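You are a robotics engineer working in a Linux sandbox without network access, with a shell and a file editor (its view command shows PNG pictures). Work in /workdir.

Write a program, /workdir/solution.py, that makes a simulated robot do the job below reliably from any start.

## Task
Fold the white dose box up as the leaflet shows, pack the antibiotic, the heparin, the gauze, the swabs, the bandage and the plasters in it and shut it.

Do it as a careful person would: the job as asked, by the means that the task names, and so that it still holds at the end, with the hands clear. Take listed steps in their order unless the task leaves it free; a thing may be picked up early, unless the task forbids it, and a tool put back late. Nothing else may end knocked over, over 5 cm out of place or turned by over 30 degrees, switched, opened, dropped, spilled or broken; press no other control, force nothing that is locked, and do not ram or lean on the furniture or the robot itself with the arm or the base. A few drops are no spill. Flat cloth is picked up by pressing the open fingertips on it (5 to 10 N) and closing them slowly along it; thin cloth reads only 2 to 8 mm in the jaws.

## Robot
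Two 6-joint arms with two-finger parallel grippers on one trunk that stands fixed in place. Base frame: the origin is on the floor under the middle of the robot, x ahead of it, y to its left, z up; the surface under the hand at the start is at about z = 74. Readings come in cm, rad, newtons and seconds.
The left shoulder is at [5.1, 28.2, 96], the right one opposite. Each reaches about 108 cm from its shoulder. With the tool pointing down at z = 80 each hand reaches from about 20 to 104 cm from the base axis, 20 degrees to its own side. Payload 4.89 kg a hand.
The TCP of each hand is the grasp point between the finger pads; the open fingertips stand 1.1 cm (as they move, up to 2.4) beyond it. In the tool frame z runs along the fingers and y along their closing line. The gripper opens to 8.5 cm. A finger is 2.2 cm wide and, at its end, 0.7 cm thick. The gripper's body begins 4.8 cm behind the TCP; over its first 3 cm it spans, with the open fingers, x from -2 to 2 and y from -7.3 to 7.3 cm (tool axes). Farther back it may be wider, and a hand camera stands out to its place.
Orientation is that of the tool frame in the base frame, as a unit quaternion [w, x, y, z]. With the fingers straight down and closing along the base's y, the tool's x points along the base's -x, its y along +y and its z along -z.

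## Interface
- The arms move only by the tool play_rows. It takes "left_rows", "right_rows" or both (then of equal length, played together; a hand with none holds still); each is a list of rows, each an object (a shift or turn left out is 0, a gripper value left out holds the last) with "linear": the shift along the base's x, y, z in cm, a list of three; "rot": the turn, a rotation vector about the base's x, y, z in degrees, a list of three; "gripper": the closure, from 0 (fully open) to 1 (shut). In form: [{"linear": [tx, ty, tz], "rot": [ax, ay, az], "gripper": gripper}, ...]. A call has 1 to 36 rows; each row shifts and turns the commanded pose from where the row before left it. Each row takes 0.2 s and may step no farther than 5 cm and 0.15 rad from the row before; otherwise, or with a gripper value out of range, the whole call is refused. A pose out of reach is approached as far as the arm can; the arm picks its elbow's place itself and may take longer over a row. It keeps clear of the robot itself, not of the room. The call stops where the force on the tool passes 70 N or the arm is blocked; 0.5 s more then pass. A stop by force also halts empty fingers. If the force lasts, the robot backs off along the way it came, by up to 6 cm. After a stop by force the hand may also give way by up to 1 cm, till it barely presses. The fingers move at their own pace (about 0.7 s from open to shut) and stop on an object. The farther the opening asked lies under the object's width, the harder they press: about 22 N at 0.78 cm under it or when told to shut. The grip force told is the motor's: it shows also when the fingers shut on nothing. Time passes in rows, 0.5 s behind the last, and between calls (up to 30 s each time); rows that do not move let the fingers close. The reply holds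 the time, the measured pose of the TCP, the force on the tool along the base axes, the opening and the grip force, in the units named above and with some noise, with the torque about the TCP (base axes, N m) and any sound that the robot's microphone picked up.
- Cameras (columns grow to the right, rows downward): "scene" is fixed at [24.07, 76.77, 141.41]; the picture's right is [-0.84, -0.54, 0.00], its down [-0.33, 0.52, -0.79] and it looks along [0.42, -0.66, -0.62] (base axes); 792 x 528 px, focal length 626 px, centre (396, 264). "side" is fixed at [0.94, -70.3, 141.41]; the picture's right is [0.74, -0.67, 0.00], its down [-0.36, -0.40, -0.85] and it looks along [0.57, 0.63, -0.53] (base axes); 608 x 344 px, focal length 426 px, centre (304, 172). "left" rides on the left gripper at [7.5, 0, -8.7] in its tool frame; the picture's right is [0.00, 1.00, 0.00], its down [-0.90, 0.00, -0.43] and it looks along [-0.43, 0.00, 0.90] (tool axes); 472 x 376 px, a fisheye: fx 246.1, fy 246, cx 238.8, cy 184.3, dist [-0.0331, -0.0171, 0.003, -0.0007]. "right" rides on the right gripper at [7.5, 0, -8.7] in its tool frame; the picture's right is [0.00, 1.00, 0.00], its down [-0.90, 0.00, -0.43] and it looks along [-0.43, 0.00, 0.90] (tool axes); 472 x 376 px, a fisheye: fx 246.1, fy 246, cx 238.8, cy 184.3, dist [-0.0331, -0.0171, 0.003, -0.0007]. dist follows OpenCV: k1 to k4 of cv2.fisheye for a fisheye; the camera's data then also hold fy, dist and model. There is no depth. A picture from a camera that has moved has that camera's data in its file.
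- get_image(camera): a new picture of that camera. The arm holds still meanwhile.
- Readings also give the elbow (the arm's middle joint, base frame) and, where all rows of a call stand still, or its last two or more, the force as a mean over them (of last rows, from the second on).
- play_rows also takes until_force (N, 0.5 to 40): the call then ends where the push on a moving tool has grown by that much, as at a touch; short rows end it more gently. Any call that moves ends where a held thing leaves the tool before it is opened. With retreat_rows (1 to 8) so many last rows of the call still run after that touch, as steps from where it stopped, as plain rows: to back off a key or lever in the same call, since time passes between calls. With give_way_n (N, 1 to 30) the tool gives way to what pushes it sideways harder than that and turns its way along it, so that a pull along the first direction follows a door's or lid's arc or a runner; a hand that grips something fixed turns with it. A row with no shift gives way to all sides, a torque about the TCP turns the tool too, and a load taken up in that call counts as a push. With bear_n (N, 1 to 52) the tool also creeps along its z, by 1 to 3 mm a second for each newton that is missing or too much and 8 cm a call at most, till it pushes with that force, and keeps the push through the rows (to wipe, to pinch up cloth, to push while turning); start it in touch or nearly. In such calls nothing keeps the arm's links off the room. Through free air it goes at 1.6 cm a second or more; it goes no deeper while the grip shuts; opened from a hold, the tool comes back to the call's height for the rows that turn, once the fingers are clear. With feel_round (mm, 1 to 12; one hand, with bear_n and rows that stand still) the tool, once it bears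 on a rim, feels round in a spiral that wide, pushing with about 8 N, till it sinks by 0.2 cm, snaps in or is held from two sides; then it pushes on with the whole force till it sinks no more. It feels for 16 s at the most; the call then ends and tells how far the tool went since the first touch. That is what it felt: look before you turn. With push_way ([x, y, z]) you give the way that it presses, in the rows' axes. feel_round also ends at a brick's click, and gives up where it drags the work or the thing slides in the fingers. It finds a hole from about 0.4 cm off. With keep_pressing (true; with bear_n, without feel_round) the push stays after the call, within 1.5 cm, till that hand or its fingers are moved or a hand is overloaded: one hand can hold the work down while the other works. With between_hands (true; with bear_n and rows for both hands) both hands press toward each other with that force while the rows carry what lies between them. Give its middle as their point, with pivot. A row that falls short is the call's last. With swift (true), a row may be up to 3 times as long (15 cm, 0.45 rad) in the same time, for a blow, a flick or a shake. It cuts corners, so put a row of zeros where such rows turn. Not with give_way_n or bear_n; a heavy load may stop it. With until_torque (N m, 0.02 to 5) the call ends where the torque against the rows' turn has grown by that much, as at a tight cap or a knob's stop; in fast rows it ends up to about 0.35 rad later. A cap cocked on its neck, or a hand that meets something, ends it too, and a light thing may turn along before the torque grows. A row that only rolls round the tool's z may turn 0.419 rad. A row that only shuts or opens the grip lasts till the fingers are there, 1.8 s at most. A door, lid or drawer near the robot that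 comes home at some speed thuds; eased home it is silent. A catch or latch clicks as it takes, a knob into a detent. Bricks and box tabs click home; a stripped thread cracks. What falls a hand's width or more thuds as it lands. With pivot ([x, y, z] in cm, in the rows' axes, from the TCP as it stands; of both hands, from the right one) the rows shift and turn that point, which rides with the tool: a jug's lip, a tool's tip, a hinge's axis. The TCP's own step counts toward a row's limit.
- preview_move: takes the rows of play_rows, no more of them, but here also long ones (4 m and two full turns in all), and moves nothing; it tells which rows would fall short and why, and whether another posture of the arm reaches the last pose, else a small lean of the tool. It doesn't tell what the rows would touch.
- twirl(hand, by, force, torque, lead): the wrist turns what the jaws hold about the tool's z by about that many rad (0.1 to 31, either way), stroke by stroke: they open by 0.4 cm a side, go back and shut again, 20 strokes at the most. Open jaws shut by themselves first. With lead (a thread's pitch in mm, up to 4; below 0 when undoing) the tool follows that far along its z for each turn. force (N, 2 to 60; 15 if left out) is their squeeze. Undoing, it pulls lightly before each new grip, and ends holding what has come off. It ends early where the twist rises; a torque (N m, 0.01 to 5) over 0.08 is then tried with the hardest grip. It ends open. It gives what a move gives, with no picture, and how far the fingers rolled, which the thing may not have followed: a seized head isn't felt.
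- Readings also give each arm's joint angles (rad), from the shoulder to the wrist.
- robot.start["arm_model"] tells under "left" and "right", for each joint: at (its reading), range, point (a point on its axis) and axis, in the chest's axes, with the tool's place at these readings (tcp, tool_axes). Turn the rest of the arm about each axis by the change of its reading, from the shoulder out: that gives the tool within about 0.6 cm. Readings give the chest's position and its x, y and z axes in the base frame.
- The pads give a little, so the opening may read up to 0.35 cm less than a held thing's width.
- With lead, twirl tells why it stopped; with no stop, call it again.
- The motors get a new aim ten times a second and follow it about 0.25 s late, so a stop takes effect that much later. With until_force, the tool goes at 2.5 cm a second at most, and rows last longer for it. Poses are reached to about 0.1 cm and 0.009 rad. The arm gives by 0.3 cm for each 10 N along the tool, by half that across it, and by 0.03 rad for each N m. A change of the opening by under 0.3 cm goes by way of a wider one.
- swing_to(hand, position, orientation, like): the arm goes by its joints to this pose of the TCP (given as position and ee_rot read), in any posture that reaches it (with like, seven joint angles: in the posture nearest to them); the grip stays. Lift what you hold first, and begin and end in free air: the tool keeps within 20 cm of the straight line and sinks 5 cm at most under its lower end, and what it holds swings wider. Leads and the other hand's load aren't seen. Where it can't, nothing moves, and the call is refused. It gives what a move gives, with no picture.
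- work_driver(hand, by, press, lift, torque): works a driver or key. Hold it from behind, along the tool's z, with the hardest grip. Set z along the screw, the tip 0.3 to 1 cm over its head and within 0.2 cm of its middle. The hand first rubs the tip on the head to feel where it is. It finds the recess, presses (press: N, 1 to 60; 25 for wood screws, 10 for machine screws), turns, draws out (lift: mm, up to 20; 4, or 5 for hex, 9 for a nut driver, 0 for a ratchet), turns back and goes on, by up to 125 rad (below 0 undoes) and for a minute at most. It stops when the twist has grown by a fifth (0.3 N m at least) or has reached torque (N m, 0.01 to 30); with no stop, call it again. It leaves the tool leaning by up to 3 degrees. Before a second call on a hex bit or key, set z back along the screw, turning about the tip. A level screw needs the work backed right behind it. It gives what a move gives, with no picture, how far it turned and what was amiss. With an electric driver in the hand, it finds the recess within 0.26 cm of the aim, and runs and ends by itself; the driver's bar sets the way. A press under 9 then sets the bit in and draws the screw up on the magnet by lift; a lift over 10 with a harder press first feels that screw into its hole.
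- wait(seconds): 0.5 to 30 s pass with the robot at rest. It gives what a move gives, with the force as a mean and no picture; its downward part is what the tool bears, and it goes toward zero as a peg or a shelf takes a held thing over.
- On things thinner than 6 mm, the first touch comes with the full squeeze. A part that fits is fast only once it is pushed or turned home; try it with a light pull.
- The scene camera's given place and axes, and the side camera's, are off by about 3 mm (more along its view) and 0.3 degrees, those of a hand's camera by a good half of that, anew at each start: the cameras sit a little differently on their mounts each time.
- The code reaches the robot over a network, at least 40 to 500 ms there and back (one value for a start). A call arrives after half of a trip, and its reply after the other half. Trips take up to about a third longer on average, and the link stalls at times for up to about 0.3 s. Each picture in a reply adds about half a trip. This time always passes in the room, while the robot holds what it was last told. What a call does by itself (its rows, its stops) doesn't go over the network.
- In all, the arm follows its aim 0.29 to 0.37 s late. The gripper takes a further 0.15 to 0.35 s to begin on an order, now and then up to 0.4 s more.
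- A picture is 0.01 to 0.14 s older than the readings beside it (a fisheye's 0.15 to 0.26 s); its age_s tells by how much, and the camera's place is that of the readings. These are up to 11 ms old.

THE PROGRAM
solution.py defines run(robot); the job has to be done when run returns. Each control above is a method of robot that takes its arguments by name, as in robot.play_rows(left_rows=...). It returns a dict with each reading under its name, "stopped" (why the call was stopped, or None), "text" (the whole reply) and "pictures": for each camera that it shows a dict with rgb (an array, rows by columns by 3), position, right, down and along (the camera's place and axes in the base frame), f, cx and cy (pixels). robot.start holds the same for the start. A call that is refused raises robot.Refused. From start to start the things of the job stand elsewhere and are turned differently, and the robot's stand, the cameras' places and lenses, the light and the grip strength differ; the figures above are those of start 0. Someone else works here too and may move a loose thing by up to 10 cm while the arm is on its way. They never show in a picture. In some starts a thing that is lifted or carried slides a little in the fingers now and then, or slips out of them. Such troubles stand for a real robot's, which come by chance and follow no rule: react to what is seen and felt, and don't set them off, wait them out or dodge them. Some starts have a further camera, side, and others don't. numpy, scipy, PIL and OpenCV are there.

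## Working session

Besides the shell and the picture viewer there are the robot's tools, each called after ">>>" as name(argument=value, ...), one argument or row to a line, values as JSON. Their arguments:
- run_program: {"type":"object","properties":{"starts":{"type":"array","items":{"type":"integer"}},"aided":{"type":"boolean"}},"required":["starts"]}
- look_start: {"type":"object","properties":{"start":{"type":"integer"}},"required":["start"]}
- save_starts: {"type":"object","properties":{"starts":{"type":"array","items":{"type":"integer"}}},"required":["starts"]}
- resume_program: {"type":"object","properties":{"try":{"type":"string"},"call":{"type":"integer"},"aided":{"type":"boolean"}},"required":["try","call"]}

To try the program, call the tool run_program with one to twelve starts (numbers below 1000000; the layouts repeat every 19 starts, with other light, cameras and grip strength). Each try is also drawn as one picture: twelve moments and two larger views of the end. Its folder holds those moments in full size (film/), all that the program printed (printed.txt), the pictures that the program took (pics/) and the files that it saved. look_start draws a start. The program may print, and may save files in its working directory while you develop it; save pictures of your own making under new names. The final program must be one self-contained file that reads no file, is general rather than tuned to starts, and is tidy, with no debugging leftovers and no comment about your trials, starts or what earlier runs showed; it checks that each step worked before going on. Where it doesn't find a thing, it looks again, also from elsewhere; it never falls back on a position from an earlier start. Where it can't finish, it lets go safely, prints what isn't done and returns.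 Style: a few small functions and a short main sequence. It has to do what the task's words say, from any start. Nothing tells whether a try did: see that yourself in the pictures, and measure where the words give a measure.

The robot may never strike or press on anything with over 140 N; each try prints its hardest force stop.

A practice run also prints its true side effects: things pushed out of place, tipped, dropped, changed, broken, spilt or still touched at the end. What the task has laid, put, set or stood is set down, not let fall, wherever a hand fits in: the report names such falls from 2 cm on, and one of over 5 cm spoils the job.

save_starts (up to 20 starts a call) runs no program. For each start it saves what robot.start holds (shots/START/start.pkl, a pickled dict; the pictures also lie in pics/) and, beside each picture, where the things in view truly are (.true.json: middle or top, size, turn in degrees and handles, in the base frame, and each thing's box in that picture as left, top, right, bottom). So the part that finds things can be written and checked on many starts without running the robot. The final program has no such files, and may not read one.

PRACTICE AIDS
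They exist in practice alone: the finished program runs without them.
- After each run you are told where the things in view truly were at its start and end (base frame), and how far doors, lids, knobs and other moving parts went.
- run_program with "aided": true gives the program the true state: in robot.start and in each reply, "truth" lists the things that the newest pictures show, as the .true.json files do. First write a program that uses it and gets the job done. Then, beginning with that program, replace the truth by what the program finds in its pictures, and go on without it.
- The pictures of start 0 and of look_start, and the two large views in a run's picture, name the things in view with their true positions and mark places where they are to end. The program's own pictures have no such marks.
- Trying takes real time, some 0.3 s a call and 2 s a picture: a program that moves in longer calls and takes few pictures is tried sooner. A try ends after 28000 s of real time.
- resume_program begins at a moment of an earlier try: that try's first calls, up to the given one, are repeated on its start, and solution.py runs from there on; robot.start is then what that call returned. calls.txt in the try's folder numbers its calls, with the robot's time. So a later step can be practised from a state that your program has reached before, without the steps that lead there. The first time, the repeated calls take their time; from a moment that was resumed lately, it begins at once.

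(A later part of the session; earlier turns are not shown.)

```bash
cd /workdir && cat src/e_fold.py
```

```text
# ---------------------------------------------------------------- folding

def lowest_corner(turn):
    """From the middle of the fingers' end to its lowest corner or edge."""
    axes = turn.apply([U, V])
    return -(np.clip(axes[:, 2] / 0.2, -1, 1) * PAD) @ axes


def touching(point, normal, turn):
    """The pose in which the leading corner of the fingers' end lies on a face at this point."""
    axes = turn.apply([U, V])
    return point + (np.clip(axes @ normal / 0.3, -1, 1) * PAD) @ axes, turn


def towards_lid(angle):
    return vec(0, -cs(angle)[0], cs(angle)[1])


def pin(bot, hand, v, find, turn=UPRIGHT, force=50):
    """Hold the box down with shut fingers that lean out of the other hand's way; then find it with that hand."""
    lean = rx(-35 * HANDS[hand]) * turn
    for _ in range(3):
        bot.rise(hand, 12)
        bot.move(hand, [(vec(0, v, 12), lean), (vec(0, v, 7), lean)], 1)
        if not bot.move(hand, [(vec(0, v, 1.1), lean)], until_force=6):
            bot.hold_down(hand, force)
        find()
        if np.hypot(*(bot.tip(hand)[:2] - (0, v))) < 1.5 and bot.load(hand) > force / 2:
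            return
    raise Failed('the box cannot be held down')


def pry(bot, hand, edge, out, length, turn, rock, angle, force):
    """Lift a flat panel's edge by friction, rocking the fingertip under it. True if it stays on the finger."""
    twist = np.cross(rock, out)[2]

    def pose(point, lean=6, yaw=3):
        tilt = rz(yaw * twist) * Rot.from_rotvec(np.cross(rock, UP) * lean, degrees=True)
        return point + tilt.apply(out * PAD[0] + rock * PAD[1]), tilt * turn

    beside = edge + out * 0.7 + UP * 0.4
    angles = vec(3.3, 6.5, 9.5, *np.arange(13.5, angle, 4)) * min(1, 5.4 / length)
    arc = [beside - out * length * (1 - c) + UP * (length * s + (0.2 if k < 3 else 0.5))
           for k, (c, s) in enumerate(map(cs, angles))]
    bot.move(hand, [pose(beside + UP * height) for height in (7.6, 1.6, 0)], 1)
    bot.bear(hand, 5, -UP, 5)
    if bot.force(hand)[2] < 2 and bot.tip(hand)[2] < -0.2:
        bot.sync(hand)
        bot.move(hand, [pose(beside - UP * 0.35)])
    bot.bear(hand, force, -out, 9)
    bot.assume(hand, pose(beside))
    bot.move(hand, [pose(point) for point in arc[:3]] + [pose(arc[2], -28)] + [pose(point, -28, -3) for point in arc[2:]])
    bot.sync(hand)
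    bot.assume(hand, (bot.tip(hand) - GIVE * bot.force(hand), bot.turn(hand)))
    return bot.force(hand) @ out > 1.5


def has_left(bot, hand, middle, along):
    """Whether the table shows past this spot, so that the panel that lay there has gone up."""
    eye = (0, middle[1] + HANDS[hand] * 9, 30, -90 * HANDS[hand])
    return table_shows(bot.look({hand: eye})[0], bot.box, [middle + along * share for share in np.linspace(-1, 1, 21)])


def crease(bot, hand, hinge, out, length, turn, rock, most):
    """Raise a flat panel and bend it so far past upright that it springs back to about upright."""
    lean = Rot.from_rotvec(np.cross(rock, UP) * -28, degrees=True) * turn
    radius = length - 1.3
    for force in (16, 18, 20, 22, 20, 18):
        if pry(bot, hand, hinge + out * length, out, length, turn, rock, 47, force):
            axis = hinge + UP * CARD / 2
            rising = [(axis + out * (length * cs(a)[0] + PAD[0]) + UP * (radius - lower), lean)
                      for a, lower in ((62, 0.3), (72, 0.2), (81, 0.1), (90, 0))]
            over = [touching(axis + radius * (out * c + UP * s) + CARD / 2 * (out * s - UP * c), out * s - UP * c, lean)
                    for c, s in map(cs, np.linspace(100, most, 9))]
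            bot.move(hand, rising + over, step=1.5)
            bot.wait(5 if length > 5 else 3)
            bot.move(hand, over[::-3] + [(axis + out * 3.5 + UP * height, lean) for height in (radius, 9)])
        else:
            bot.move(hand, [(bot.tip(hand) + UP * 3 + out, lean)])
        if has_left(bot, hand, hinge + (out + UP) * 0.6 * length, np.cross(out, UP) * 3):
            return
    raise Failed('a panel does not come up')


def fold_sides(bot):
    def find():
        locate(bot, 'left', END_MARKS, 4)

    for _ in range(3):
        bot.park('left')
        place = bot.box
        pin(bot, 'right', -1, find)
        if np.abs(bot.box.to_base(BLANK) - place.to_base(BLANK)).max() < 1.5:
            break
        make_room(bot)
    else:
        raise Failed('the blank does not stay in its place')
    for side in (1, -1):
        crease(bot, 'left', vec(side * 11.15, 1, 0), U * side, 5.35, UPRIGHT, V, 148)
        find()


def fold_ear(bot, hand, side):
    """Sweep an ear round with one open finger, then pinch it against its side wall to set the crease."""
    end, wide, narrow = HANDS[hand], 5.0, 1.9
    turn, corner = rx(-15 * end) * rz(-90 * end), vec(side * 11.15, end * 9.35, 0)
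    sweep = [corner + vec(side * (wide / 2 + 0.35 - 4 * cs(a)[1]), end * 4 * cs(a)[0], np.interp(a, (-45, 100), (2, 3)))
             for a in np.linspace(-45, 135, 14)]
    pinched = corner + vec(side * (CARD - narrow) / 2, -end * 3.8, 3)
    bot.move(hand, [(point, turn) for point in (sweep[0] + UP * 8, sweep[0], *sweep)], closure(wide))
    bot.move(hand, [(point, turn) for point in (*np.linspace(sweep[-1], pinched, 7)[1:], *[pinched] * 5)],
             [closure(opening) for opening in np.linspace(wide, narrow, 7)[1:]])
    bot.rise(hand, 11)


def fold_ears(bot, hand, find):
    """Fold in both ears at this hand's end of the box."""
    for side in (-1, 1):
        for _ in range(3):
            fold_ear(bot, hand, side)
            folded = has_left(bot, hand, vec(side * 11.3, HANDS[hand] * 12.3, 3.3), V)
            find()
            if folded:
                break
        else:
            raise Failed('an ear does not stay folded in')


def fold_front_ears(bot):
    def find():
        locate(bot, 'left', END_MARKS, 4)

    bot.park('left')
    pin(bot, 'right', -5, find, force=45)
    fold_ears(bot, 'left', find)


def on_front(wall, top, inner, along):
    """The point so far along the inner wall, for these angles of the front's three creases."""
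    links = ((5.3, wall), (0.7, wall + top), (along, wall + top + inner))
    return vec(0, 9.65, CARD / 2) + sum(length * vec(0, *cs(angle)) for length, angle in links)


def behind_front(wall, over):
    """The pose that pushes the front wall, at this angle, just under its top."""
    return vec(0, 9.65, CARD / 2) + 5.95 * vec(0, *cs(wall)) + rx(-20).apply((0, 1.25, -over)), rx(-20) * rz(-90)


def curl_inner_wall(bot, force):
    """Pry the inner wall up and bend it past upright while the front wall still lies flat. False if it slips off."""
    def at_edge(top, inner, lean, over):
        turn = rx(lean) * rz(-90)
        return on_front(0, top, inner, 5.2) + turn.apply((-0.9 - 0.15 * cs(top + inner - lean)[1], 0, -over)), turn

    keys = np.array([(3, 22, 10, 1.2), (12, 45, 20, 1.3), (15, 75, 32, 1.8), (17, 103, 34, 2.4)])
    curl = [at_edge(*key) for a, b in zip(keys, keys[1:]) for key in np.linspace(a, b, 4)[:3]] + [at_edge(*keys[-1])] * 5
    if not pry(bot, 'left', V * 20.85, V, 5.3, rz(-90), -U, 54, force):
        bot.move('left', [(bot.tip('left') + UP * 2 + V * 3, rz(-90))])
        return False
    bot.move('left', [(vec(0, 22, 4), rz(-90)), (vec(0, 22.5, 1.5), rz(-90)), (curl[0][0] + V * 0.8, curl[0][1])], step=1.5)
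    bot.bear('left', 6, -V, 7)
    bot.assume('left', curl[0])
    bot.move('left', curl, step=1.5)
    bot.move('left', [(vec(0, 18.5, 4), rx(15) * rz(-90)), (vec(0, 20.5, 5), rz(-90)), (vec(0, 20, 8), rx(-10) * rz(-60))], step=2)
    return True


def raise_front_wall(bot):
    """Lift the front wall by the inner wall to break its crease, then push it upright. False if not gripped."""
    def holding(wall, inner, along=2.0):
        return on_front(wall, 5, inner, along), rx(wall + inner - 85)

    bot.move('left', [holding(0, 57, 8), holding(0, 57)], closure(3.5), step=2)
    bot.move('left', [holding(0, 57)] * 3, 1)
    if not 0.1 < bot.opening('left') < 0.7:
        bot.move('left', [holding(0, 57, 2), holding(0, 57, 8), (vec(0, 21, 9), rz(-90))], closure(3.5), step=2)
        return False
    bot.move('left', [holding(wall, 57 - wall / 5) for wall in (7, 14, 21, 28, 35, 42, 49, 55, 55, 55)]
             + [holding(wall, 55) for wall in (45, 37, 30)], step=2)
    bot.move('left', [holding(30, 55)] * 4 + [holding(30, 55, 7)], closure(3.5), step=2)
    turn = behind_front(30, 1)[1]
    bot.move('left', [(vec(0, 20, 10), turn), (vec(0, 17.5, 1.5), turn)], 1, step=2)
    bot.move('left', [behind_front(wall, np.interp(wall, (70, 88), (1, 0.6))) for wall in (30, 40, 50, 60, 70, 80, 88, 88)], step=1)
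    return True


def roll_inner_wall(bot):
    """Roll the inner wall in over the ears, push it against the front wall and hold it there."""
    def pressing(wall, top, inner, along, lean):
        turn = rx(lean) * rz(-90)
        across, normal = turn.apply(-U), vec(0, cs(wall + top + inner)[1], -cs(wall + top + inner)[0])
        return on_front(wall, top, inner, along) - 0.05 * normal + PAD[0] * across * np.clip(normal @ across / 0.15, -1, 1), turn

    bot.move('left', [pressing(*key) for key in ((88, 8, 55, 0, -20), (88, 8, 57, 0.6, -10), (88, 8, 58, 1.4, 0),
                                                 (88, 9, 60, 2.6, 5), (88, 10, 64, 4.1, 10))], step=1)
    bot.move('left', [pressing(*key) for key in ((88, 12, 75, 4.1, 10), (88, 13, 85, 4.1, 10), (89, 16, 92, 3.6, 10),
                                                 (89, 22, 98, 3.2, 10))], until_force=25)
    for force in (10, 16, 24, 24, 30, 30):
        bot.bear('left', force, vec(0, 0.3, -0.95), 12)
        if bot.tip('left')[2] < 1.7:
            break
    else:
        raise Failed('the inner wall does not pass the ears')
    bot.bear('left', 12, V, 8, UP * (1.4 - bot.tip('left')[2]))
    bot.bear('left', 18, V, 8)
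    bot.bear('left', 16, V, 5, UP * (0.9 - bot.tip('left')[2]))
    bot.hold_down('left', 25)


def seat_tabs(bot):
    """Press on the wall's top with the free hand till the tabs click into their slots."""
    turn, bot.sounds = rz(15) * ry(-48), ''
    for v in (8.8, 8.5, 9.1, 8.7):
        locate(bot, 'right', LID_MARKS, -24)
        top = vec(-9.5, v, 6.1) - lowest_corner(turn)
        way = [(vec(-13, 0, 10), turn), (top + vec(-4, 0, 2), turn), (top + vec(-1, 0, 1.2), turn), (top + UP * 0.5, turn)]
        bot.move('right', way, 1)
        for force in (8, 16, 26, 36, 44):
            bot.bear('right', force, -UP, 7)
            if bot.sounds.count('click') >= 2:
                break
        bot.rise('right', 9)
        bot.move('right', way[1::-1])
        if bot.sounds.count('click') >= 2:
            return
    raise Failed('the tabs do not click into their slots')


def fold_front(bot):
    for force in (16, 17, 18, 20, 22, 18):
        if curl_inner_wall(bot, force) and raise_front_wall(bot):
            break
    else:
        raise Failed('the inner wall does not come up')
    roll_inner_wall(bot)
    seat_tabs(bot)
    bot.move('right', [(vec(0, -22, 16), UPRIGHT)])
    bot.move('left', [(bot.tip('left') + vec(0, -0.5, 1), bot.turn('left')), (bot.tip('left') + vec(0, -2, 12), rz(-90))])


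def fold_back_ears(bot):
    def find():
        locate(bot, 'right', LID_MARKS, -24)

    locate(bot, 'left', RIM_MARKS, 0)
    pin(bot, 'left', 2, find, rz(90), 45)
    fold_ears(bot, 'right', find)


def behind_lid(wall, lid, lean):
    """The pose that pushes on the lid's outside, for these angles of the back wall and the lid."""
    normal = towards_lid(wall + lid - 90)
    return touching(BACK + 5.3 * towards_lid(wall) + 12 * towards_lid(wall + lid) + CARD / 2 * normal, normal, rx(lean))


def lift_lid(bot, end, force):
    """Pry the lid up by its end, so far behind the middle of the box, and push it on till the back wall stands."""
    def under(angle, deeper, lean):
        return BACK + (radius - deeper) * towards_lid(angle) - rx(lean).apply(V * PAD[0]), rx(lean) * turn

    bot.move('right', [(vec(0, -end - 2, 18), rz(90))])
    pry(bot, 'right', -V * end, -V, 20, rz(90), -U, 47, force)
    radius, turn = np.hypot(*(bot.tip('right') + V * PAD[0] - BACK)[1:]), bot.turn('right')
    for key in ((8.5, 0.15, 20), (8.5, 0.5, 36), (8.7, 1.6, 48)):
        bot.move('right', [under(*key)], step=1.5)
    keys = ((16, 1.6, 54), (23, 1.4, 58), (32, 1.4, 60), (40, 1.6, 60), (52, radius - 19, 58))
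    bot.move('right', [under(*key) for key in keys] + [behind_lid(wall, 0, 56) for wall in (66, 75, 83, 91)], step=1.2)


def raise_back_wall(bot):
    """Stand the back wall up to break its crease. It does not stay, so the lid is laid back out of the way."""
    for force in (10, 12, 14, 16, 12):
        lift_lid(bot, 38, force)
        bot.wait(2)
        bot.move('right', [behind_lid(wall, 0, 56) for wall in (78, 66, 54)]
                 + [(BACK + 36 * towards_lid(36), rx(50)), (vec(0, -44, 20), rz(45))], step=3)
        if has_left(bot, 'right', vec(0, -34.5, CARD), U * 5):
            break
        locate(bot, 'right', LID_MARKS, -24)
    else:
        raise Failed('the back wall does not come up')
    bot.move('right', [(vec(0, -26, 20), UPRIGHT)] + [(BACK + 14 * towards_lid(angle) + UP / 2, UPRIGHT)
                                                     for angle in (50, 35, 20, 10, 0)], step=2)
    bot.bear('right', 5, -UP, 10)
    bot.wait(3)
    bot.rise('right', 12)


def crease_lid(bot):
    """Turn in the lid's wings and flap, with the lid held on the table."""
    def pin_lid(v, marks):
        bot.move('right', [(vec(0, -48, 22), UPRIGHT)])
        pin(bot, 'left', v, lambda: locate(bot, 'right', marks, -35, 26))

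    pin_lid(-26, LID_MARKS)
    crease(bot, 'right', vec(10.75, -26, 0), U, 4.55, UPRIGHT, -V, 172)
    locate(bot, 'right', LID_MARKS[LID_MARKS[:, 0, 0] < 10.5], -35, 26)
    crease(bot, 'right', vec(-10.75, -26, 0), -U, 4.55, UPRIGHT, -V, 172)
    pin_lid(-19, FLAP_MARKS)
    crease(bot, 'right', V * -33.25, -V, 4.75, rz(90), -U, 136)
    bot.rise('left', 14)
    bot.park('right')
    bot.folded = True
```

```bash
cd /workdir && cat src/f_pack.py src/z_dev.py
```

```text
# ---------------------------------------------------------------- packing and shutting

def put_in(bot, hand, name):
    """Carry the held pack low over the wall, along a lane of its own, and set it down in its place."""
    start, home = bot.packs[name], home_of(bot, name)
    home = Frame(home.x, home.y, start.yaw + wrap(home.yaw - start.yaw))
    lane = bot.box.moved(PACKS[name][2][0], np.clip(bot.box.to_local(start.origin)[1], -14, 14))
    stops = [Frame(min(start.x, bot.box.x + 7), start.y, start.yaw), Frame(lane.x, lane.y, home.yaw), home]
    carry(bot, hand, name, stops, 7.5 if start.y > bot.box.y else 9)


def seen_in_box(bot, view, name):
    place = pack_in([view], Grid.around(bot.box, 16, 0.1), name, True)
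    return place if place and np.all(np.abs(bot.box.to_local(place.origin)[:2]) < (10, 8.5)) else None


def pack_box(bot):
    locate(bot, 'left', RIM_MARKS, 0)
    for name in PACKS:
        for _ in range(5):
            hand = pick(bot, name)
            if not hand:
                break
            put_in(bot, hand, name)
            bot.make_way(hand)
            seen, home = seen_in_box(bot, locate(bot, hand, RIM_MARKS, 0, 34), name), home_of(bot, name)
            bot.packs[name] = seen or bot.packs[name]
            if seen and apart(seen, home) < 1.3 and abs(wrap(seen.yaw - home.yaw)) < 20:
                break
        else:
            raise Failed(f'the {name} does not get into the box')


def hold_front(bot):
    """Find the box, then hold it by its front wall, where the finger also guides the flap."""
    turn = rx(-15) * rz(-90)
    for _ in range(3):
        locate(bot, 'left', RIM_MARKS, 2)
        bot.move('left', [(vec(4, v, z), turn) for v, z in ((14, 16), (13, 7), (9.5, 6.6))], 1)
        bot.hold_down('left', 18)
        if abs(bot.tip('left')[2] - 5.7) < 0.7 and bot.load('left') > 10:
            return
    raise Failed('the front wall cannot be held')


def swing_lid(bot):
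    """Push the upright lid over till it lies level. False where it resists or the box gets away."""
    stages = [[behind_lid(90, lid, 55 - lid / 4) for lid in np.linspace(0, 34, 6)]]
    for poses in stages + [[behind_lid(90, lid, 40)] * 2 for lid in (41, 48, 56, 64, 72, 78, 84)]:
        if bot.move('right', poses, step=2) or bot.load('right') > 15 or bot.force('left')[2] < 6:
            bot.move('right', [(bot.tip('right') + vec(0, -14, 3), bot.turn('right'))], step=2)
            return False
    return True


def press_lid(bot):
    """Press the lid home and give the creases time to set. False if the finger meets no lid."""
    touched = bot.move('right', [behind_lid(90, 98, 40)], step=0.3, until_force=5)
    if touched:
        bot.bear('right', 12, -UP, 10)
        bot.wait(25)
    bot.rise('right', 14)
    return touched


def is_shut(bot):
    """Whether, after a while, the packs are hidden and the lid does not stand over the front wall."""
    bot.wait(10)
    view, = bot.look({'right': (-3, -13, 26, 0)})
    level = np.isfinite(edge_offsets(view, bot.box, edge_marks(RIM_EDGE[:2], z=5.55), 0.6)).mean() > 0.6
    return level and not any(seen_in_box(bot, view, name) for name in PACKS)


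def shut_lid(bot):
    for force in (7, 9, 11, 9):
        bot.park('right')
        hold_front(bot)
        lift_lid(bot, 33.4, force)
        swung = swing_lid(bot)
        bot.park('left')
        if swung and press_lid(bot) and is_shut(bot):
            bot.park('right')
            return
    raise Failed('the lid does not stay shut')


# ---------------------------------------------------------------- the job

STEPS = [
    ('find the blank', calibrate),
    ('make room', make_room),
    ('fold the sides up', fold_sides),
    ('fold the front ears in', fold_front_ears),
    ('fold the front wall and roll it in', fold_front),
    ('fold the back ears in', fold_back_ears),
    ('fold the back wall up', raise_back_wall),
    ('fold the wings and the flap in', crease_lid),
    ('pack the box', pack_box),
    ('shut the lid', shut_lid),
]


def let_go(bot):
    """Set down whatever a hand holds, then take both hands up and away."""
    for hand in HANDS:
        bot.sync(hand)
        if bot.opening(hand) > 1.5 and bot.state[hand + '_grasp_force'] > 2.5:
            bot.move(hand, [(vec(*bot.tip(hand)[:2], 0), bot.turn(hand))], until_force=4)
        if bot.opening(hand) > 0.1:
            release(bot, hand)
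        bot.rise(hand, 22)


def run(robot):
    bot = Bot(robot)
    for index, (_, step) in enumerate(STEPS):
        try:
            step(bot)
        except (Failed, robot.Refused) as reason:
            let_go(bot)
            print(f'Stopped: {reason}. Not done: {"; ".join(what for what, _ in STEPS[index:])}.')
            return
    print('The box is folded, packed and shut.')


# ======================= DEV HOOKS (not in the final program)
import sys, time, pickle, traceback, linecache
np.set_printoptions(precision=2, suppress=True, linewidth=250)
_LOG = open('log.txt', 'w')
def log(*a): print(*a, file=_LOG, flush=True)
_SKIP = {'call', 'move', 'move_hands', '_hands', 'bear', 'hold_down', 'rise', 'wait', 'look', 'view', '_call', '_view', '_tag', '<listcomp>', '<dictcomp>', '<lambda>', '_fit', '_locate', 'table_shows', 'has_left'}
def _tag():
    f = sys._getframe(1); last = ''
    while f.f_code.co_name in _SKIP:
        if f.f_code.co_name in ('bear', 'hold_down', 'rise', 'wait', 'look'): last = '.' + f.f_code.co_name
        f = f.f_back
    return f'{f.f_code.co_name}:{f.f_lineno}{last}'
_S = {'truth': {}, 'n': 0, 'bot': None, 'new': {}}
def _note(r):
    T = {t['name'].replace('white dose box', '').strip(): t for t in (r.get('truth') or [])}
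    _S['truth'].update(T); _S['new'] = T
def _true_frame():
    T = _S['new']
    if '' not in T: return None
    b = T['']; F = Frame(b['centre'][0], b['centre'][1], b['yaw'] % 360 - 180); num = 0; den = 30.
    for k, m in (('inner wall', 0), ('wall top', 0), ('lid flap', 0), ('lid', 0), ('front wall', 0), ('back wall', 0), ('left side', 1), ('right side', 1)):
        if k in T:
            q = F.to_local(T[k]['pivot'])
            if m == 0: num += -q[0] * q[1]; den += q[1] ** 2
            else: num += q[0] * q[1]; den += q[0] ** 2
    return Frame(F.x, F.y, F.yaw + np.clip(np.degrees(num / den), -.5, .5))
def _angles():
    return ' '.join(f"{''.join(w[0] for w in k.split()) if ' ' in k else k}{t['now']:.0f}" for k, t in _S['new'].items() if 'now' in t and abs(t['now']) > 1)
def _err(F):
    T = _true_frame()
    return '' if T is None else 'err(%.2f %.2f %.1f)' % (*T.to_local(F.origin)[:2], F.yaw - T.yaw)
_call0, _view0, _fit0, _locate0, _pack0 = Bot.call, Bot.view, find_frame, locate, pack_in
def _call(s, control, **a):
    _call0(s, control, **a); L = s.state; _note(L); _S['n'] += 1
    hs = [h for h in HANDS if h + '_rows' in a] or list(HANDS)
    extra = [l for l in L['text'].split('\n') if not l.startswith(('t:', 'stops so', 'left_', 'right_', 'chest', 'left joints', 'right joints', 'taken'))]
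    extra = ' '.join(extra).replace('the force on the tool changed by as much as was asked; the commanded pose now lies on the row', 'F').replace("'s line, as far along as the tool got", '')[:170]
    f1 = lambda v: '(' + ' '.join('%.1f' % x for x in v) + ')'
    f2 = lambda v: '(' + ' '.join('%.2f' % x for x in v) + ')'
    log(f"#{_S['n']} {L['t']} {_tag()}{a.get('bear_n', '')}", ' '.join(f"{h[0]}{f2(s.tip(h))} F{f1(s.force(h))} o{L[h + '_opening']:.2f}" + (' g%.0f' % L[h + '_grasp_force'] if L[h + '_opening'] > 1 and L[h + '_grasp_force'] > 1 else '') for h in hs), '|', _err(s.box), _angles(), '!! ' + extra if extra.strip() else '')
def _view(s, hand):
    r = s.robot.get_image(camera=hand); _S['n'] += 1; _note(r)
    v = View(hand, r['pictures'][hand], s.gains.get(hand), s.mounts[hand]); s.gains[hand] = v.gains
    T = _true_frame()
    pickle.dump(dict(hand=hand, pic=r['pictures'][hand], gains=v.gains, mount=s.mounts[hand], box=(s.box.x, s.box.y, s.box.yaw), true=T and (T.x, T.y, T.yaw), truth=_S['new'], tag=_tag(), caller=[f.name for f in traceback.extract_stack()[-6:-1]],
                     packs={k: (p.x, p.y, p.yaw) for k, p in s.packs.items()}), open(f"view_{_S['n']:04d}.pkl", 'wb'))
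    return v
def _fit(views, frame, marks):
    F, q = _fit0(views, frame, marks)
    log(f"   fit #{_S['n']} {_tag()} ({F.x:.1f} {F.y:.1f} {F.yaw:.1f}) q{q:.2f} {_err(F)} {_angles()}")
    T = _true_frame()
    if DEV.get('truth') and T and marks is not FLAT_MARKS and (q < 0.45 or np.abs(T.to_local(F.origin)).max() > 0.3 or abs(F.yaw - T.yaw) > 1):
        log('   TRUTH USED'); return T, 1.0
    return F, q
def _pack(views, grid, name, slack):
    p = _pack0(views, grid, name, slack); t = _S['truth'].get(name)
    if grid.cell < 0.2 or not p:
        log(f"   pack #{_S['n']} {name}", p and '(%.1f %.1f %.0f)' % (p.x, p.y, p.yaw), p and t and 'err(%.2f %.2f %.0f)' % (p.x - t['centre'][0], p.y - t['centre'][1], wrap(p.yaw - t['yaw'])))
    return p
_shows0 = table_shows
def table_shows(view, frame, points):
    r = _shows0(view, frame, points)
    log(f"   shows #{_S['n']} {_tag()} {r} {_angles()}")
    return r
Bot.call, Bot.view, find_frame, pack_in = _call, _view, _fit, _pack
_hands0, _rng = Bot.move_hands, np.random.default_rng()
def _hands(s, poses, grip=None, step=4.0, frame=None, **o):
    f = sys._getframe(2)
    if f.f_code.co_name == 'carry' and DEV.get('slip') and s.folded and f.f_locals['name'] in DEV['slip']:
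        hand = f.f_locals['hand']; name = f.f_locals['name']; at = DEV['slip'].pop(name)
        at = _rng.uniform(*at) if isinstance(at, tuple) else at
        path = s.path(hand, poses[hand], step, frame); vs = np.array([s.box.to_local(p)[1] for p, _ in path]) * HANDS[hand]
        k = int(np.argmax(vs <= at * HANDS[hand])) if (vs <= at * HANDS[hand]).any() else len(path) - 1
        (p0, r0), (p1, r1) = path[k - 1], path[k]; w = np.clip((vs[k - 1] - at * HANDS[hand]) / (vs[k - 1] - vs[k] + 1e-9), 0, 1)
        path = path[:k] + [(p0 + (p1 - p0) * w, r1)]
        for first in range(0, len(path), 36): s.call('play_rows', **{hand + '_rows': [s.row(hand, *q, None) for q in path[first:first + 36]]})
        s.call('play_rows', **{hand + '_rows': [s.row(hand, *path[-1], closure(s.opening(hand) + 0.9))] * 3}); s.sync(hand)
        s.wait(1); s.view(hand); t = _S['new'].get(name)
        log(f'   INJECTED {name} at v={at:.1f} ->', t and (s.box.to_local(t['centre']).round(1), 'yaw', round(wrap(t['yaw'] - s.box.yaw)), 'tilt', t.get('tilt')))
        return True
    return _hands0(s, poses, grip, step, frame, **o)
Bot.move_hands = _hands
_run0 = run
def run(robot):
    _note(robot.start)
    first, last = DEV.get('first', 0), DEV.get('last', 99)
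    def wrapped(what, step):
        def go(bot):
            _S['bot'] = bot
            if first and not bot.packs:
                bot.box = _true_frame() or Frame(*DEV['box'])
                bot.packs = {k: Frame(*t['centre'][:2], wrap(t['yaw'])) for k, t in _S['truth'].items() if k in PACKS}
                bot.packs = {k: bot.packs.get(k) or Frame(75, 42 if i < 3 else -42) for i, k in enumerate(PACKS)}
                bot.leaflet = ROOM.x > 118; bot.table = ROOM.fill([p.origin for p in bot.packs.values()] + [bot.box.origin])
                bot.folded = first >= 8
                DEV.get('setup', lambda b: None)(bot)
            log('==', what, '#%d' % _S['n'], {h: m.round(3).tolist() for h, m in bot.mounts.items()} if 'sides' in what else '')
            try: step(bot)
            except Failed as e: log('FAILED', e); raise
            except Exception: log('CRASH', traceback.format_exc()); raise
        return what, go
    STEPS[:] = [wrapped(*s) for s in STEPS[first:last]]
    _run0(robot)
    log('END', {k: (t['centre'], t.get('tilt')) for k, t in _S['truth'].items() if k in PACKS}, ' '.join(f"{k}:{t['now']:.0f}" for k, t in _S['truth'].items() if 'now' in t))
```

```bash
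cd /workdir && cat src/b_see.py src/d_room.py
```

```text
# ---------------------------------------------------------------- seeing

class View:
    """One picture of a hand camera, with the colour cast and the mount's error taken out."""

    def __init__(self, hand, picture, gains=None, mount=np.zeros(6)):
        self.hand, self.cam = hand, picture
        axes = np.array([picture[axis] for axis in ('right', 'down', 'along')], float)
        self.eye = np.asarray(picture['position'], float) + mount[:3] @ axes
        self.axes = Rot.from_rotvec(mount[3:] @ axes).apply(axes)
        rgb = np.asarray(picture['rgb'], np.float32)
        level = rgb.mean(axis=2)
        lit = level > 0.6 * np.percentile(level, 70)
        self.gains = np.median(level[lit, None] / (rgb[lit] + 1), axis=0) if gains is None else gains
        self.rgb = (rgb * self.gains).astype(np.float32)

    def colours(self, points):
        """The colours seen at a grid of points; black outside the picture."""
        cam = self.cam
        x, y, z = np.moveaxis((points - self.eye) @ self.axes.T, -1, 0)
        r = np.hypot(x, y) + 1e-9
        angle = np.arctan2(r, z)
        if cam.get('model') == 'fisheye':
            spread = angle * np.polyval([*cam['dist'][::-1], 1], angle ** 2)
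        else:
            spread = np.tan(np.minimum(angle, 1.5))
        spread = np.where(angle < 0.98, spread, 50) / r
        col, row = cam['cx'] + cam['f'] * spread * x, cam['cy'] + cam.get('fy', cam['f']) * spread * y
        return cv2.remap(self.rgb, col.astype(np.float32), row.astype(np.float32), cv2.INTER_LINEAR)

    def levels(self, points):
        return self.colours(points).mean(axis=-1)


class Grid:
    """Square cells over a part of the table; rows run along x and columns along y."""

    def __init__(self, x0, x1, y0, y1, cell):
        self.cell, self.corner = cell, vec(x0, y0)
        self.x, self.y = np.meshgrid(np.arange(x0, x1, cell), np.arange(y0, y1, cell), indexing='ij')

    @classmethod
    def around(cls, place, radius, cell):
        return cls(place.x - radius, place.x + radius, place.y - radius, place.y + radius, cell)

    def points(self, height):
        return np.stack([self.x, self.y, np.full_like(self.x, TABLE + height)], axis=-1)

    def index(self, points):
        cells = np.round((np.asarray(points)[..., :2] - self.corner) / self.cell).astype(int)
        return tuple(np.moveaxis(np.clip(cells, 0, np.array(self.x.shape) - 1), -1, 0))

    def outline(self, points):
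        return [np.round((np.asarray(points)[:, :2] - self.corner)[:, ::-1] / self.cell * 16).astype(np.int32)]

    def fill(self, polygon):
        return cv2.fillPoly(np.zeros(self.x.shape, np.uint8), self.outline(polygon), 1, shift=4) > 0

    def trace(self, line):
        return cv2.polylines(np.zeros(self.x.shape, np.uint8), self.outline(line), False, 1, shift=4) > 0

    def distance(self, mask):
        return cv2.distanceTransform((~mask).astype(np.uint8), cv2.DIST_L2, 5) * self.cell


ROOM = Grid(25, 120, -80, 80, 0.5)


def whiteness(view, grid, height=CARD):
    """A map: 1 where card is seen, -1 where the darker table is, 0 where the robot hides it."""
    level = view.levels(grid.points(height))
    if not level.any():
        return level
    shown = level > 0.4 * np.percentile(level[level > 0], 90)
    split = cv2.threshold(np.clip(level[shown], 0, 255).astype(np.uint8), 0, 1, cv2.THRESH_OTSU)[0]
    return np.where(shown, np.where(level > split, 1, -1), 0).astype(np.float32)


def table_shows(view, frame, points):
    """Whether the view passes these points and meets no card, which is brighter or, in shade, warmer."""
    grid = Grid.around(frame, 35, 0.5)
    card = view.colours(grid.points(CARD))[(whiteness(view, grid) > 0) & grid.fill(frame.to_base(BLANK * (0.6, 0.85, 0)))]
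    if not len(card):
        return False
    shaded, bright = np.percentile(card[:, 1], (20, 95))
    card, seen = np.median(card[card[:, 1] <= shaded], axis=0), np.median(view.colours(frame.to_base([points]))[0], axis=0)
    return seen[1] < 0.55 * bright or (seen[1] < 0.88 * bright and seen[0] * card[2] < 0.95 * seen[2] * card[0])


def search_frame(views, marks, near, radius):
    """The rough frame, near another, in which the marks have card on their inside and table on their outside."""
    white = np.clip(sum(whiteness(view, ROOM, marks[0, 0, 2]) for view in views), -1, 1)
    white = cv2.copyMakeBorder(white, 90, 89, 90, 89, cv2.BORDER_CONSTANT, value=0)
    window, best = Grid(-45, 45, -45, 45, ROOM.cell), (-np.inf, None)
    within = (np.hypot(ROOM.x - near.x, ROOM.y - near.y) < radius).astype(np.uint8)
    for yaw in near.yaw + np.arange(-50, 51, 2):
        template = np.zeros(window.x.shape, np.float32)
        for out in (-2, -1.25, -0.5, 0.5, 1.25, 2):
            points = Frame(0, 0, yaw).to_base(marks[:, 0] + out * marks[:, 1])
            np.add.at(template, window.index(points), -np.sign(out))
        _, score, _, (col, row) = cv2.minMaxLoc(cv2.matchTemplate(white, template, cv2.TM_CCORR), within)
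        if score > best[0]:
            best = (score, Frame(ROOM.x[row, col], ROOM.y[row, col], yaw))
    return best[1]


def edge_offsets(view, frame, marks, reach):
    """How far outside each mark the picture steps from card to table; NaN where it does not."""
    steps = np.arange(-reach - 0.4, reach + 0.41, 0.05)
    points = marks[:, None, 0] + steps[None, :, None] * marks[:, None, 1]
    level = cv2.GaussianBlur(view.levels(frame.to_base(points)), (7, 1), 1.2) + 1
    rows, at = np.arange(len(marks)), (level[:, 6:-10] / level[:, 10:-6]).argmax(axis=1)
    near, far = (level[rows, at + beyond] / level[rows, at] for beyond in (11, 16))
    return np.where((far > 0.36) & (np.minimum(near, far) < 0.86), steps[at + 8], np.nan)


def robust_solve(slope, offset, prior, reach):
    """Least squares that gives up, little by little, on the offsets that do not agree."""
    seen, step = np.isfinite(offset), np.zeros(slope.shape[1])
    slope, offset = slope[seen], offset[seen]
    for width in np.geomspace(reach, 0.12, 8):
        weighted = slope.T * (1 + ((offset - slope @ step) / width) ** 2) ** -2
        step = np.linalg.solve(weighted @ slope + np.diag(prior), weighted @ offset)
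    return step


def frame_slope(marks):
    return np.c_[marks[:, 1, :2], np.cross(marks[:, 0], marks[:, 1])[:, 2]]


def fit_frame(views, frame, marks):
    """Move the frame till the marks lie on the pictures' edges. Returns it and the share that do."""
    slope = np.tile(frame_slope(marks), (len(views), 1))
    for reach in (2, 2, 1, 0.6, 0.5):
        offset = np.concatenate([edge_offsets(view, frame, marks, reach) for view in views])
        step = robust_solve(slope, offset, (0.2, 0.2, 40), reach)
        frame = frame.moved(step[0], step[1], np.degrees(step[2]))
    agree = np.abs(offset - slope @ step) < 0.25
    return frame, agree.reshape(len(views), -1).any(axis=0).mean()


def find_frame(views, near, marks):
    """The fit from the last known frame, unless one from somewhere around it is clearly better."""
    starts = [near.moved(u, v) for u in range(-9, 10, 3) for v in range(-9, 10, 3)] + [search_frame(views, marks, near, 14)]
    kept, best = fit_frame(views, near, marks), max((fit_frame(views, start, marks) for start in starts), key=lambda fit: fit[1])
    return best if best[1] > kept[1] + 0.03 else kept


def fit_mounts(views, frame):
    """The shift and turn of each camera on its mount, from views of the flat blank from several sides."""
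    points, normals = frame.to_base(FLAT_MARKS[:, 0]), frame.turn.apply(FLAT_MARKS[:, 1])
    slopes = []
    for view in views:
        ray = points - view.eye
        shift = normals - UP * ((normals * ray).sum(axis=1) / ray[:, 2])[:, None]
        own = -np.c_[shift @ view.axes.T, np.cross(ray, shift) @ view.axes.T]
        slopes.append(np.hstack([frame_slope(FLAT_MARKS), np.ones((len(ray), 1))]
                                + [own * (hand == view.hand) for hand in HANDS]))
    offset = np.concatenate([edge_offsets(view, frame, FLAT_MARKS, 0.7) for view in views])
    step = robust_solve(np.vstack(slopes), offset, [0.2, 0.2, 40, 1] + ([3] * 3 + [1e4] * 3) * 2, 0.7)
    return dict(zip(HANDS, step[4:].reshape(2, 6)))


def pack_patches(view, grid, name, height):
    """The cells of each patch in the pack's colour, without and with the label and glare that break it up."""
    low, high = PACKS[name][0]
    hue, saturation, value = np.moveaxis(cv2.cvtColor(view.colours(grid.points(height)), cv2.COLOR_RGB2HSV), 2, 0)
    coloured = ((hue - low) % 360 < high - low) & (saturation > 0.3) & (value > 45)
    coloured = cv2.medianBlur(coloured.astype(np.uint8), 3) > 0
    around = cv2.medianBlur(np.clip(value, 0, 255).astype(np.uint8), int(7 / grid.cell) * 2 + 1)
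    pale = (value > 1.22 * around) & (saturation < 0.32) & (around > 45)
    for mask, gap in ((coloured, 1.5), (coloured | pale, 0.3)):
        _, patches = cv2.connectedComponents((grid.distance(mask) < gap).astype(np.uint8))
        for patch in (mask & (patches == index) for index in np.unique(patches[coloured])):
            if 3 < patch.sum() * grid.cell ** 2 < 75 and coloured[patch].mean() > 0.1:
                yield np.c_[grid.x[patch], grid.y[patch]].astype(np.float32)


def pack_in(views, grid, name, rough):
    """The frame (U along the long side) of the patch nearest to the pack's size; a rough one may lie on its side."""
    length, width, thickness = PACKS[name][1]
    best = (3.5 if rough else 0.8, None)
    for view, (across, height, doubt) in product(views, [(width, thickness, 0), (thickness, width, 0.3)][:1 + rough]):
        for points in pack_patches(view, grid, name, height):
            centre, sides, yaw = cv2.minAreaRect(points)
            flank = vec(*(view.eye[:2] - centre), 0) * height / (view.eye[2] - TABLE)
            sides = sides - np.abs(rz(-yaw).apply(flank)[:2])
            misfit = np.abs(np.sort(sides) - (across, length)).max() + np.linalg.norm(flank) / 3 + doubt
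            if misfit < best[0]:
                best = (misfit, Frame(*(centre - flank[:2] / 2), wrap(yaw + 90 * (sides[0] < sides[1]))))
    return best[1]


def bare_table(views):
    """The cells of the room that some picture shows as neither white nor coloured nor hidden."""
    bare = np.zeros(ROOM.x.shape, bool)
    for view in views:
        saturation = cv2.cvtColor(view.colours(ROOM.points(0)), cv2.COLOR_RGB2HSV)[..., 1]
        plain = (whiteness(view, ROOM, 0) < 0) & (saturation < 0.25)
        bare |= cv2.morphologyEx(plain.astype(np.uint8), cv2.MORPH_OPEN, np.ones((5, 5))) > 0
    return bare


# ---------------------------------------------------------------- handling the packs

def hand_for(place):
    return 'left' if place.y > 0 else 'right'


def reach_of(hand, x, y):
    """The distance from the middle of the arm's range."""
    return np.hypot(x - 5, y - 40 * HANDS[hand])


def survey(bot, eyes):
    """Pictures of the table from these places (x, y, turn) of the left hand and their mirror images."""
    for hand in HANDS:
        bot.rise(hand, 21)
    return [view for x, y, turn in eyes
            for view in bot.look({hand: (x, y * side, 43, turn * side) for hand, side in HANDS.items()}, Frame())]


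def find_packs(bot, names, views=()):
    """Note roughly where these packs lie, looking again from other places for those not seen."""
    for eyes in SURVEYS:
        views = views if views and eyes is SURVEYS[0] else survey(bot, eyes)
        found = {name: pack_in(views, Grid(30, 115, -75, 75, 0.25), name, True) for name in names}
        bot.packs.update({name: place for name, place in found.items() if place})
        names = [name for name in names if not found[name]]
        if not names:
            return
    raise Failed('not to be seen: ' + ', '.join(names))


def sight_pack(bot, name):
    """Bring a camera right over the pack to see just how it lies. Returns the hand."""
    for _ in range(5):
        place = bot.packs[name]
        hand = hand_for(place)
        turn = 70 * HANDS[hand]
        bot.make_way(hand)
        bot.rise(hand, 21)
        bot.move(hand, [(vec(min(place.x, bot.box.x + 8), place.y, 22), rz(turn / 2))], frame=Frame())
        views = []
        for back, inward, rough in ((0, 0, False), (13, 0, False), (6, 13, True)):
            views += bot.look({hand: (min(place.x - back, 87), place.y - inward * HANDS[hand], 32, turn)}, Frame())
            seen = pack_in(views, Grid.around(place, 18, 0.1), name, rough)
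            if seen:
                break
        if not seen:
            find_packs(bot, [name])
            continue
        bot.packs[name] = seen
        if apart(seen, place) < 2.5:
            return hand
    raise Failed(f'the {name} cannot be made out')


def footprint(name, place):
    length, width, _ = PACKS[name][1]
    return ROOM.fill(place.to_base([(a * length / 2, b * width / 2, 0) for a, b in ((1, 1), (1, -1), (-1, -1), (-1, 1))]))


def clear_of_packs(bot, name):
    """A map of the distance to the nearest other pack."""
    return ROOM.distance(np.any([footprint(other, place) for other, place in bot.packs.items() if other != name], axis=0))


def clear_of_walls(bot):
    return ROOM.distance(ROOM.trace(bot.box.to_base(WALLS)) & bot.folded)


def grippable(bot, name, x, y, margin):
    """Where the pack, turned as it is, would be within reach, clear of the leaflet and open to the fingers."""
    place, walls = bot.packs[name], clear_of_walls(bot)
    spots, across = np.stack([x, y], axis=-1), place.turn.apply(V)[:2] * (PACKS[name][1][1] / 2 + 1.2)
    room = np.minimum(clear_of_packs(bot, name), walls - 0.5)
    return ((reach_of(hand_for(place), x, y) < 89 - 3 * margin)
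            & (ROOM.distance(bot.leaflet)[ROOM.index(spots)] > 10.5 + margin) & (walls[ROOM.index(spots)] > 2)
            & (np.minimum(room[ROOM.index(spots + across)], room[ROOM.index(spots - across)]) > 1.2 + margin))


def free_spot(bot, name, room, sliding):
    """The nearest new spot outside the room where the pack is easy to grip; if it slides, by a clear path."""
    start = bot.packs[name]
    side, others = HANDS[hand_for(start)], clear_of_packs(bot, name)
    beyond = np.maximum(0, ROOM.y * side - (ROOM.y[bot.table] * side).max())
    cost = np.hypot(ROOM.x - start.x, ROOM.y - start.y) + 2 * beyond
    good = ((ROOM.distance(room) > 5) & (others > 6) & grippable(bot, name, ROOM.x, ROOM.y, 1.5)
            & (ROOM.x >= ROOM.x[bot.table].min()) & (beyond < 7) & (ROOM.y * side > 0) & (cost > 2))
    blocked = np.minimum(np.minimum(others, ROOM.distance(room)) + 1.5, ROOM.distance(bot.leaflet))
    for x, y in np.c_[ROOM.x[good], ROOM.y[good]][np.argsort(cost[good])]:
        way = blocked[ROOM.index(np.linspace((start.x, start.y), (x, y), 20))]
        if not sliding or way.min() >= min(5, way[0] - 0.3):
            return Frame(x, y, start.yaw)
    raise Failed(f'there is no free spot for the {name}')


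def home_of(bot, name):
    return bot.box.moved(*PACKS[name][2])


def draw(bot, hand, name, spot, lean, above, force):
    """Slide a pack to the spot with a fingertip on its top, feeling for that from so far above."""
    start = bot.packs[name]
    shift, begin = spot.origin - start.origin, vec(start.x, start.y, PACKS[name][1][2]) - lowest_corner(lean)
    bot.move(hand, [(begin + UP * above + lean.apply(UP * 13), lean), (begin + UP * above, lean)], 1, frame=Frame())
    if bot.move(hand, [(begin - UP * 0.6, lean)], frame=Frame(), until_force=3):
        bot.bear(hand, force, -UP, 4)
        bot.bear(hand, force, -UP, min(36, int(np.linalg.norm(shift)) + 2), bot.box.turn.inv().apply(shift))
        bot.packs[name] = Frame(spot.x, spot.y, start.yaw)
    bot.rise(hand, 4 + above)
    bot.move(hand, [(bot.tip(hand) + bot.turn(hand).apply(UP * (17 - above)), bot.turn(hand))])


def slide(bot, hand, name):
    """Draw a pack that cannot be gripped where it lies to a better spot; in the box, to its own place."""
    start, card = bot.packs[name], ROOM.fill(bot.box.to_base(WALLS if bot.folded else BLANK))
    if bot.folded and card[ROOM.index(start.origin)]:
        spot = home_of(bot, name) if bot.box.to_local(start.origin)[1] > BACK[1] else bot.box.moved(0, -22)
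    else:
        spot = free_spot(bot, name, card, True)
    if clear_of_walls(bot)[ROOM.index(start.origin)] > 10:
        draw(bot, hand, name, spot, rx(-15 * HANDS[hand]) * ry(-25), 1.2, 7)
    else:
        heading = np.degrees(np.arctan2(spot.y - start.y, spot.x - start.x))
        draw(bot, hand, name, spot, rz(heading) * ry(18) * rz(wrap(heading - 90) - heading), 6.5, 4)
        locate(bot, hand, RIM_MARKS, 0)


def holds(bot, hand, name):
    return bot.state[hand + '_grasp_force'] > 2.5 and np.abs(bot.opening(hand) - vec(*PACKS[name][1][1:])).min() < 0.6


def release(bot, hand):
    bot.move(hand, [(bot.tip(hand), bot.turn(hand))] * 2, closure(bot.opening(hand) + 1.1))
    bot.rise(hand, 14)


def grip(bot, hand, name):
    """Grip the pack lightly, across its width or, if it lies on its side, its thickness, and lift it a little."""
    place, (_, width, thickness) = bot.packs[name], PACKS[name][1]
    bot.move(hand, [(UP * 14, UPRIGHT), (UP * 8.5, UPRIGHT)], closure(width + 1.6), frame=place)
    bot.move(hand, [(UP * 0.25, UPRIGHT)], frame=place, until_force=4)
    low = UP * max(0.25, bot.tip(hand)[2])
    for across in (width, thickness) if low[2] < 1.7 else ():
        bot.move(hand, [(low, UPRIGHT)] * 4, closure(across - 0.4), frame=place)
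        if holds(bot, hand, name):
            bot.move(hand, [(UP * 3.5, UPRIGHT)], step=1.5, frame=place)
            break
    if not holds(bot, hand, name):
        bot.move(hand, [(bot.tip(hand), bot.turn(hand))] * 2, closure(width + 1.6))
        bot.rise(hand, 21)
    return holds(bot, hand, name)


def pick(bot, name):
    """Take the pack up. Returns the hand, or None for one at its place in the box that the fingers cannot get at."""
    misses = 0
    for _ in range(12):
        hand = sight_pack(bot, name)
        place = bot.packs[name]
        if misses < 2 and grippable(bot, name, place.x, place.y, 0):
            if grip(bot, hand, name):
                return hand
            misses += 1
        elif bot.folded and apart(place, home_of(bot, name)) < 1.3:
            return None
        else:
            slide(bot, hand, name)
            misses = 0
    raise Failed(f'the {name} cannot be gripped')


def set_down(bot, hand, name, place):
    """Lower the held pack till it bears and let go, unless it has met something high."""
    touched = bot.move(hand, [(-UP * 0.7, UPRIGHT)], step=0.45, frame=place, until_force=3)
    if touched and holds(bot, hand, name) and bot.tip(hand)[2] < 3.2:
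        release(bot, hand)


def carry(bot, hand, name, stops, height):
    """Carry the held pack by way of these frames and set it down at the last; if that fails, where it was."""
    start = bot.packs[name]
    for way in ([start, *stops], [*stops[::-1], start]):
        if holds(bot, hand, name):
            bot.move(hand, [(vec(stop.x, stop.y, height), stop.turn) for stop in way], step=3, frame=Frame())
        if holds(bot, hand, name):
            set_down(bot, hand, name, way[-1])
    if holds(bot, hand, name):
        raise Failed(f'the {name} cannot be set down')
    bot.packs[name] = Frame(*bot.box.to_base(bot.tip(hand))[:2], stops[-1].yaw)
    bot.rise(hand, 14)


# ---------------------------------------------------------------- making room

def find_leaflet(bot, views):
    """The cells taken by the leaflet, which stands beyond the blank, and those behind it."""
    known = ROOM.distance(ROOM.fill(bot.box.to_base(BLANK))) < 1.2
    for name, place in bot.packs.items():
        known |= ROOM.distance(footprint(name, place)) < 2
    white = np.any([whiteness(view, ROOM, 0) > 0 for view in views], axis=0)
    taken = white & ~bare_table(views) & ~known & (ROOM.x > bot.box.x + 8) & (np.abs(ROOM.y) < 50)
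    return np.maximum.accumulate(cv2.morphologyEx(taken.astype(np.uint8), cv2.MORPH_OPEN, np.ones((3, 3))) > 0)


def between(start, end, share):
    return Frame(*(a + (b - a) * share for a, b in ((start.x, end.x), (start.y, end.y), (start.yaw, end.yaw))))


def needed_room(start, end):
    """The cells that the blank sweeps on its way, and those that the folding takes at its end."""
    swept = np.any([ROOM.fill(between(start, end, share).to_base(BLANK)) for share in np.linspace(0, 1, 8)], axis=0)
    return (ROOM.distance(swept) < 1) | ROOM.fill(end.to_base(WORK))


def in_the_way(bot, room):
    return [name for name, place in bot.packs.items() if (footprint(name, place) & room).any()]


def suits(bot, place):
    """Whether both hands reach all of the box at this place, clear of the leaflet."""
    return (abs(place.yaw) < 3 and -1.5 < place.y < 13.5
            and reach_of('left', *place.to_base((18.3, 1, 0))[:2]) < 90.3
            and reach_of('right', *place.to_base((7.5, 3.3, 0))[:2]) < 88
            and not (ROOM.fill(place.to_base(WORK)) & bot.leaflet).any())


def work_place(bot):
    """Where to fold: square to the robot, near where the blank lies, with few packs in the way."""
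    if suits(bot, bot.box):
        return bot.box
    middle, options = bot.box.moved(0, -8), []
    for y in range(0, 13, 2):
        place = next((Frame(x, y) for x in np.arange(middle.x, 48, -0.5) if suits(bot, Frame(x + 1, y))), None)
        if place:
            crowd = len(in_the_way(bot, needed_room(bot.box, place)))
            options.append((8 * crowd + 4 * (middle.x - place.x) + abs(y - 8 - middle.y) / 2, y, place))
    if not options:
        raise Failed('there is no room to fold in')
    return min(options)[2]


def drag_blank(bot, goal):
    """Press on the blank with a fingertip of each hand and slide it to the goal."""
    start = bot.box
    holds_at = {'left': (vec(3, 9, 0), rx(-10)), 'right': (vec(3, -24, 0), rx(10))}

    def poses(shares, height):
        return {hand: [(between(start, goal, share).to_base(point) - UP * (TABLE - height) - lowest_corner(lean), lean)
                       for share in shares] for hand, (point, lean) in holds_at.items()}

    travel = np.linalg.norm(goal.to_base(BLANK) - start.to_base(BLANK), axis=1).max()
    for height in (14, 1.5):
        bot.move_hands(poses([0], height), 1, frame=Frame())
    bot.move_hands(poses([0], CARD + 0.3), frame=Frame())
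    for shares in ([0] * 6, np.linspace(0, 1, min(36, int(travel) + 3))):
        bot.move_hands(poses(shares, CARD + 0.3), frame=Frame(), bear_n=14, push_way=[0, 0, -1])
    bot.box = goal
    for hand in HANDS:
        bot.rise(hand, 21)


def find_blank(bot):
    for eyes in SURVEYS:
        views = survey(bot, eyes)
        box, share = fit_frame(views, search_frame(views, FLAT_MARKS, bot.box, 40), FLAT_MARKS)
        if share > 0.6:
            bot.box = box
            return views
    raise Failed('the flat box is not to be seen')


def calibrate(bot):
    """Learn how the cameras sit on the hands from pictures of the blank with the hands turned."""
    find_blank(bot)
    views = [view for height, turn in ((38, -80), (30, 0), (38, 80))
             for view in bot.look({'left': (-3, 9, height, turn), 'right': (-3, -25, height, turn)})]
    box, share = fit_frame(views, bot.box, FLAT_MARKS)
    if share > 0.6:
        for hand, change in fit_mounts(views, box).items():
            bot.mounts[hand] = bot.mounts[hand] + change


def make_room(bot):
    """Lay the blank square to the robot, with no pack where the fingers have to go."""
    for _ in range(10):
        views = find_blank(bot)
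        find_packs(bot, list(PACKS), views)
        bot.leaflet = find_leaflet(bot, views)
        if bot.table is None:
            bot.table = ROOM.fill([place.origin for place in (*bot.packs.values(), bot.box.moved(-6, 0))])
        goal = work_place(bot)
        room = needed_room(bot.box, goal)
        crowd = in_the_way(bot, room)
        for name in sorted(crowd, key=lambda name: bot.packs[name].x):
            hand = pick(bot, name)
            carry(bot, hand, name, [free_spot(bot, name, room, False)], 3.5)
        if not crowd and goal is bot.box:
            return
        if not crowd:
            drag_blank(bot, goal)
    raise Failed('the blank does not come to lie clear')
```

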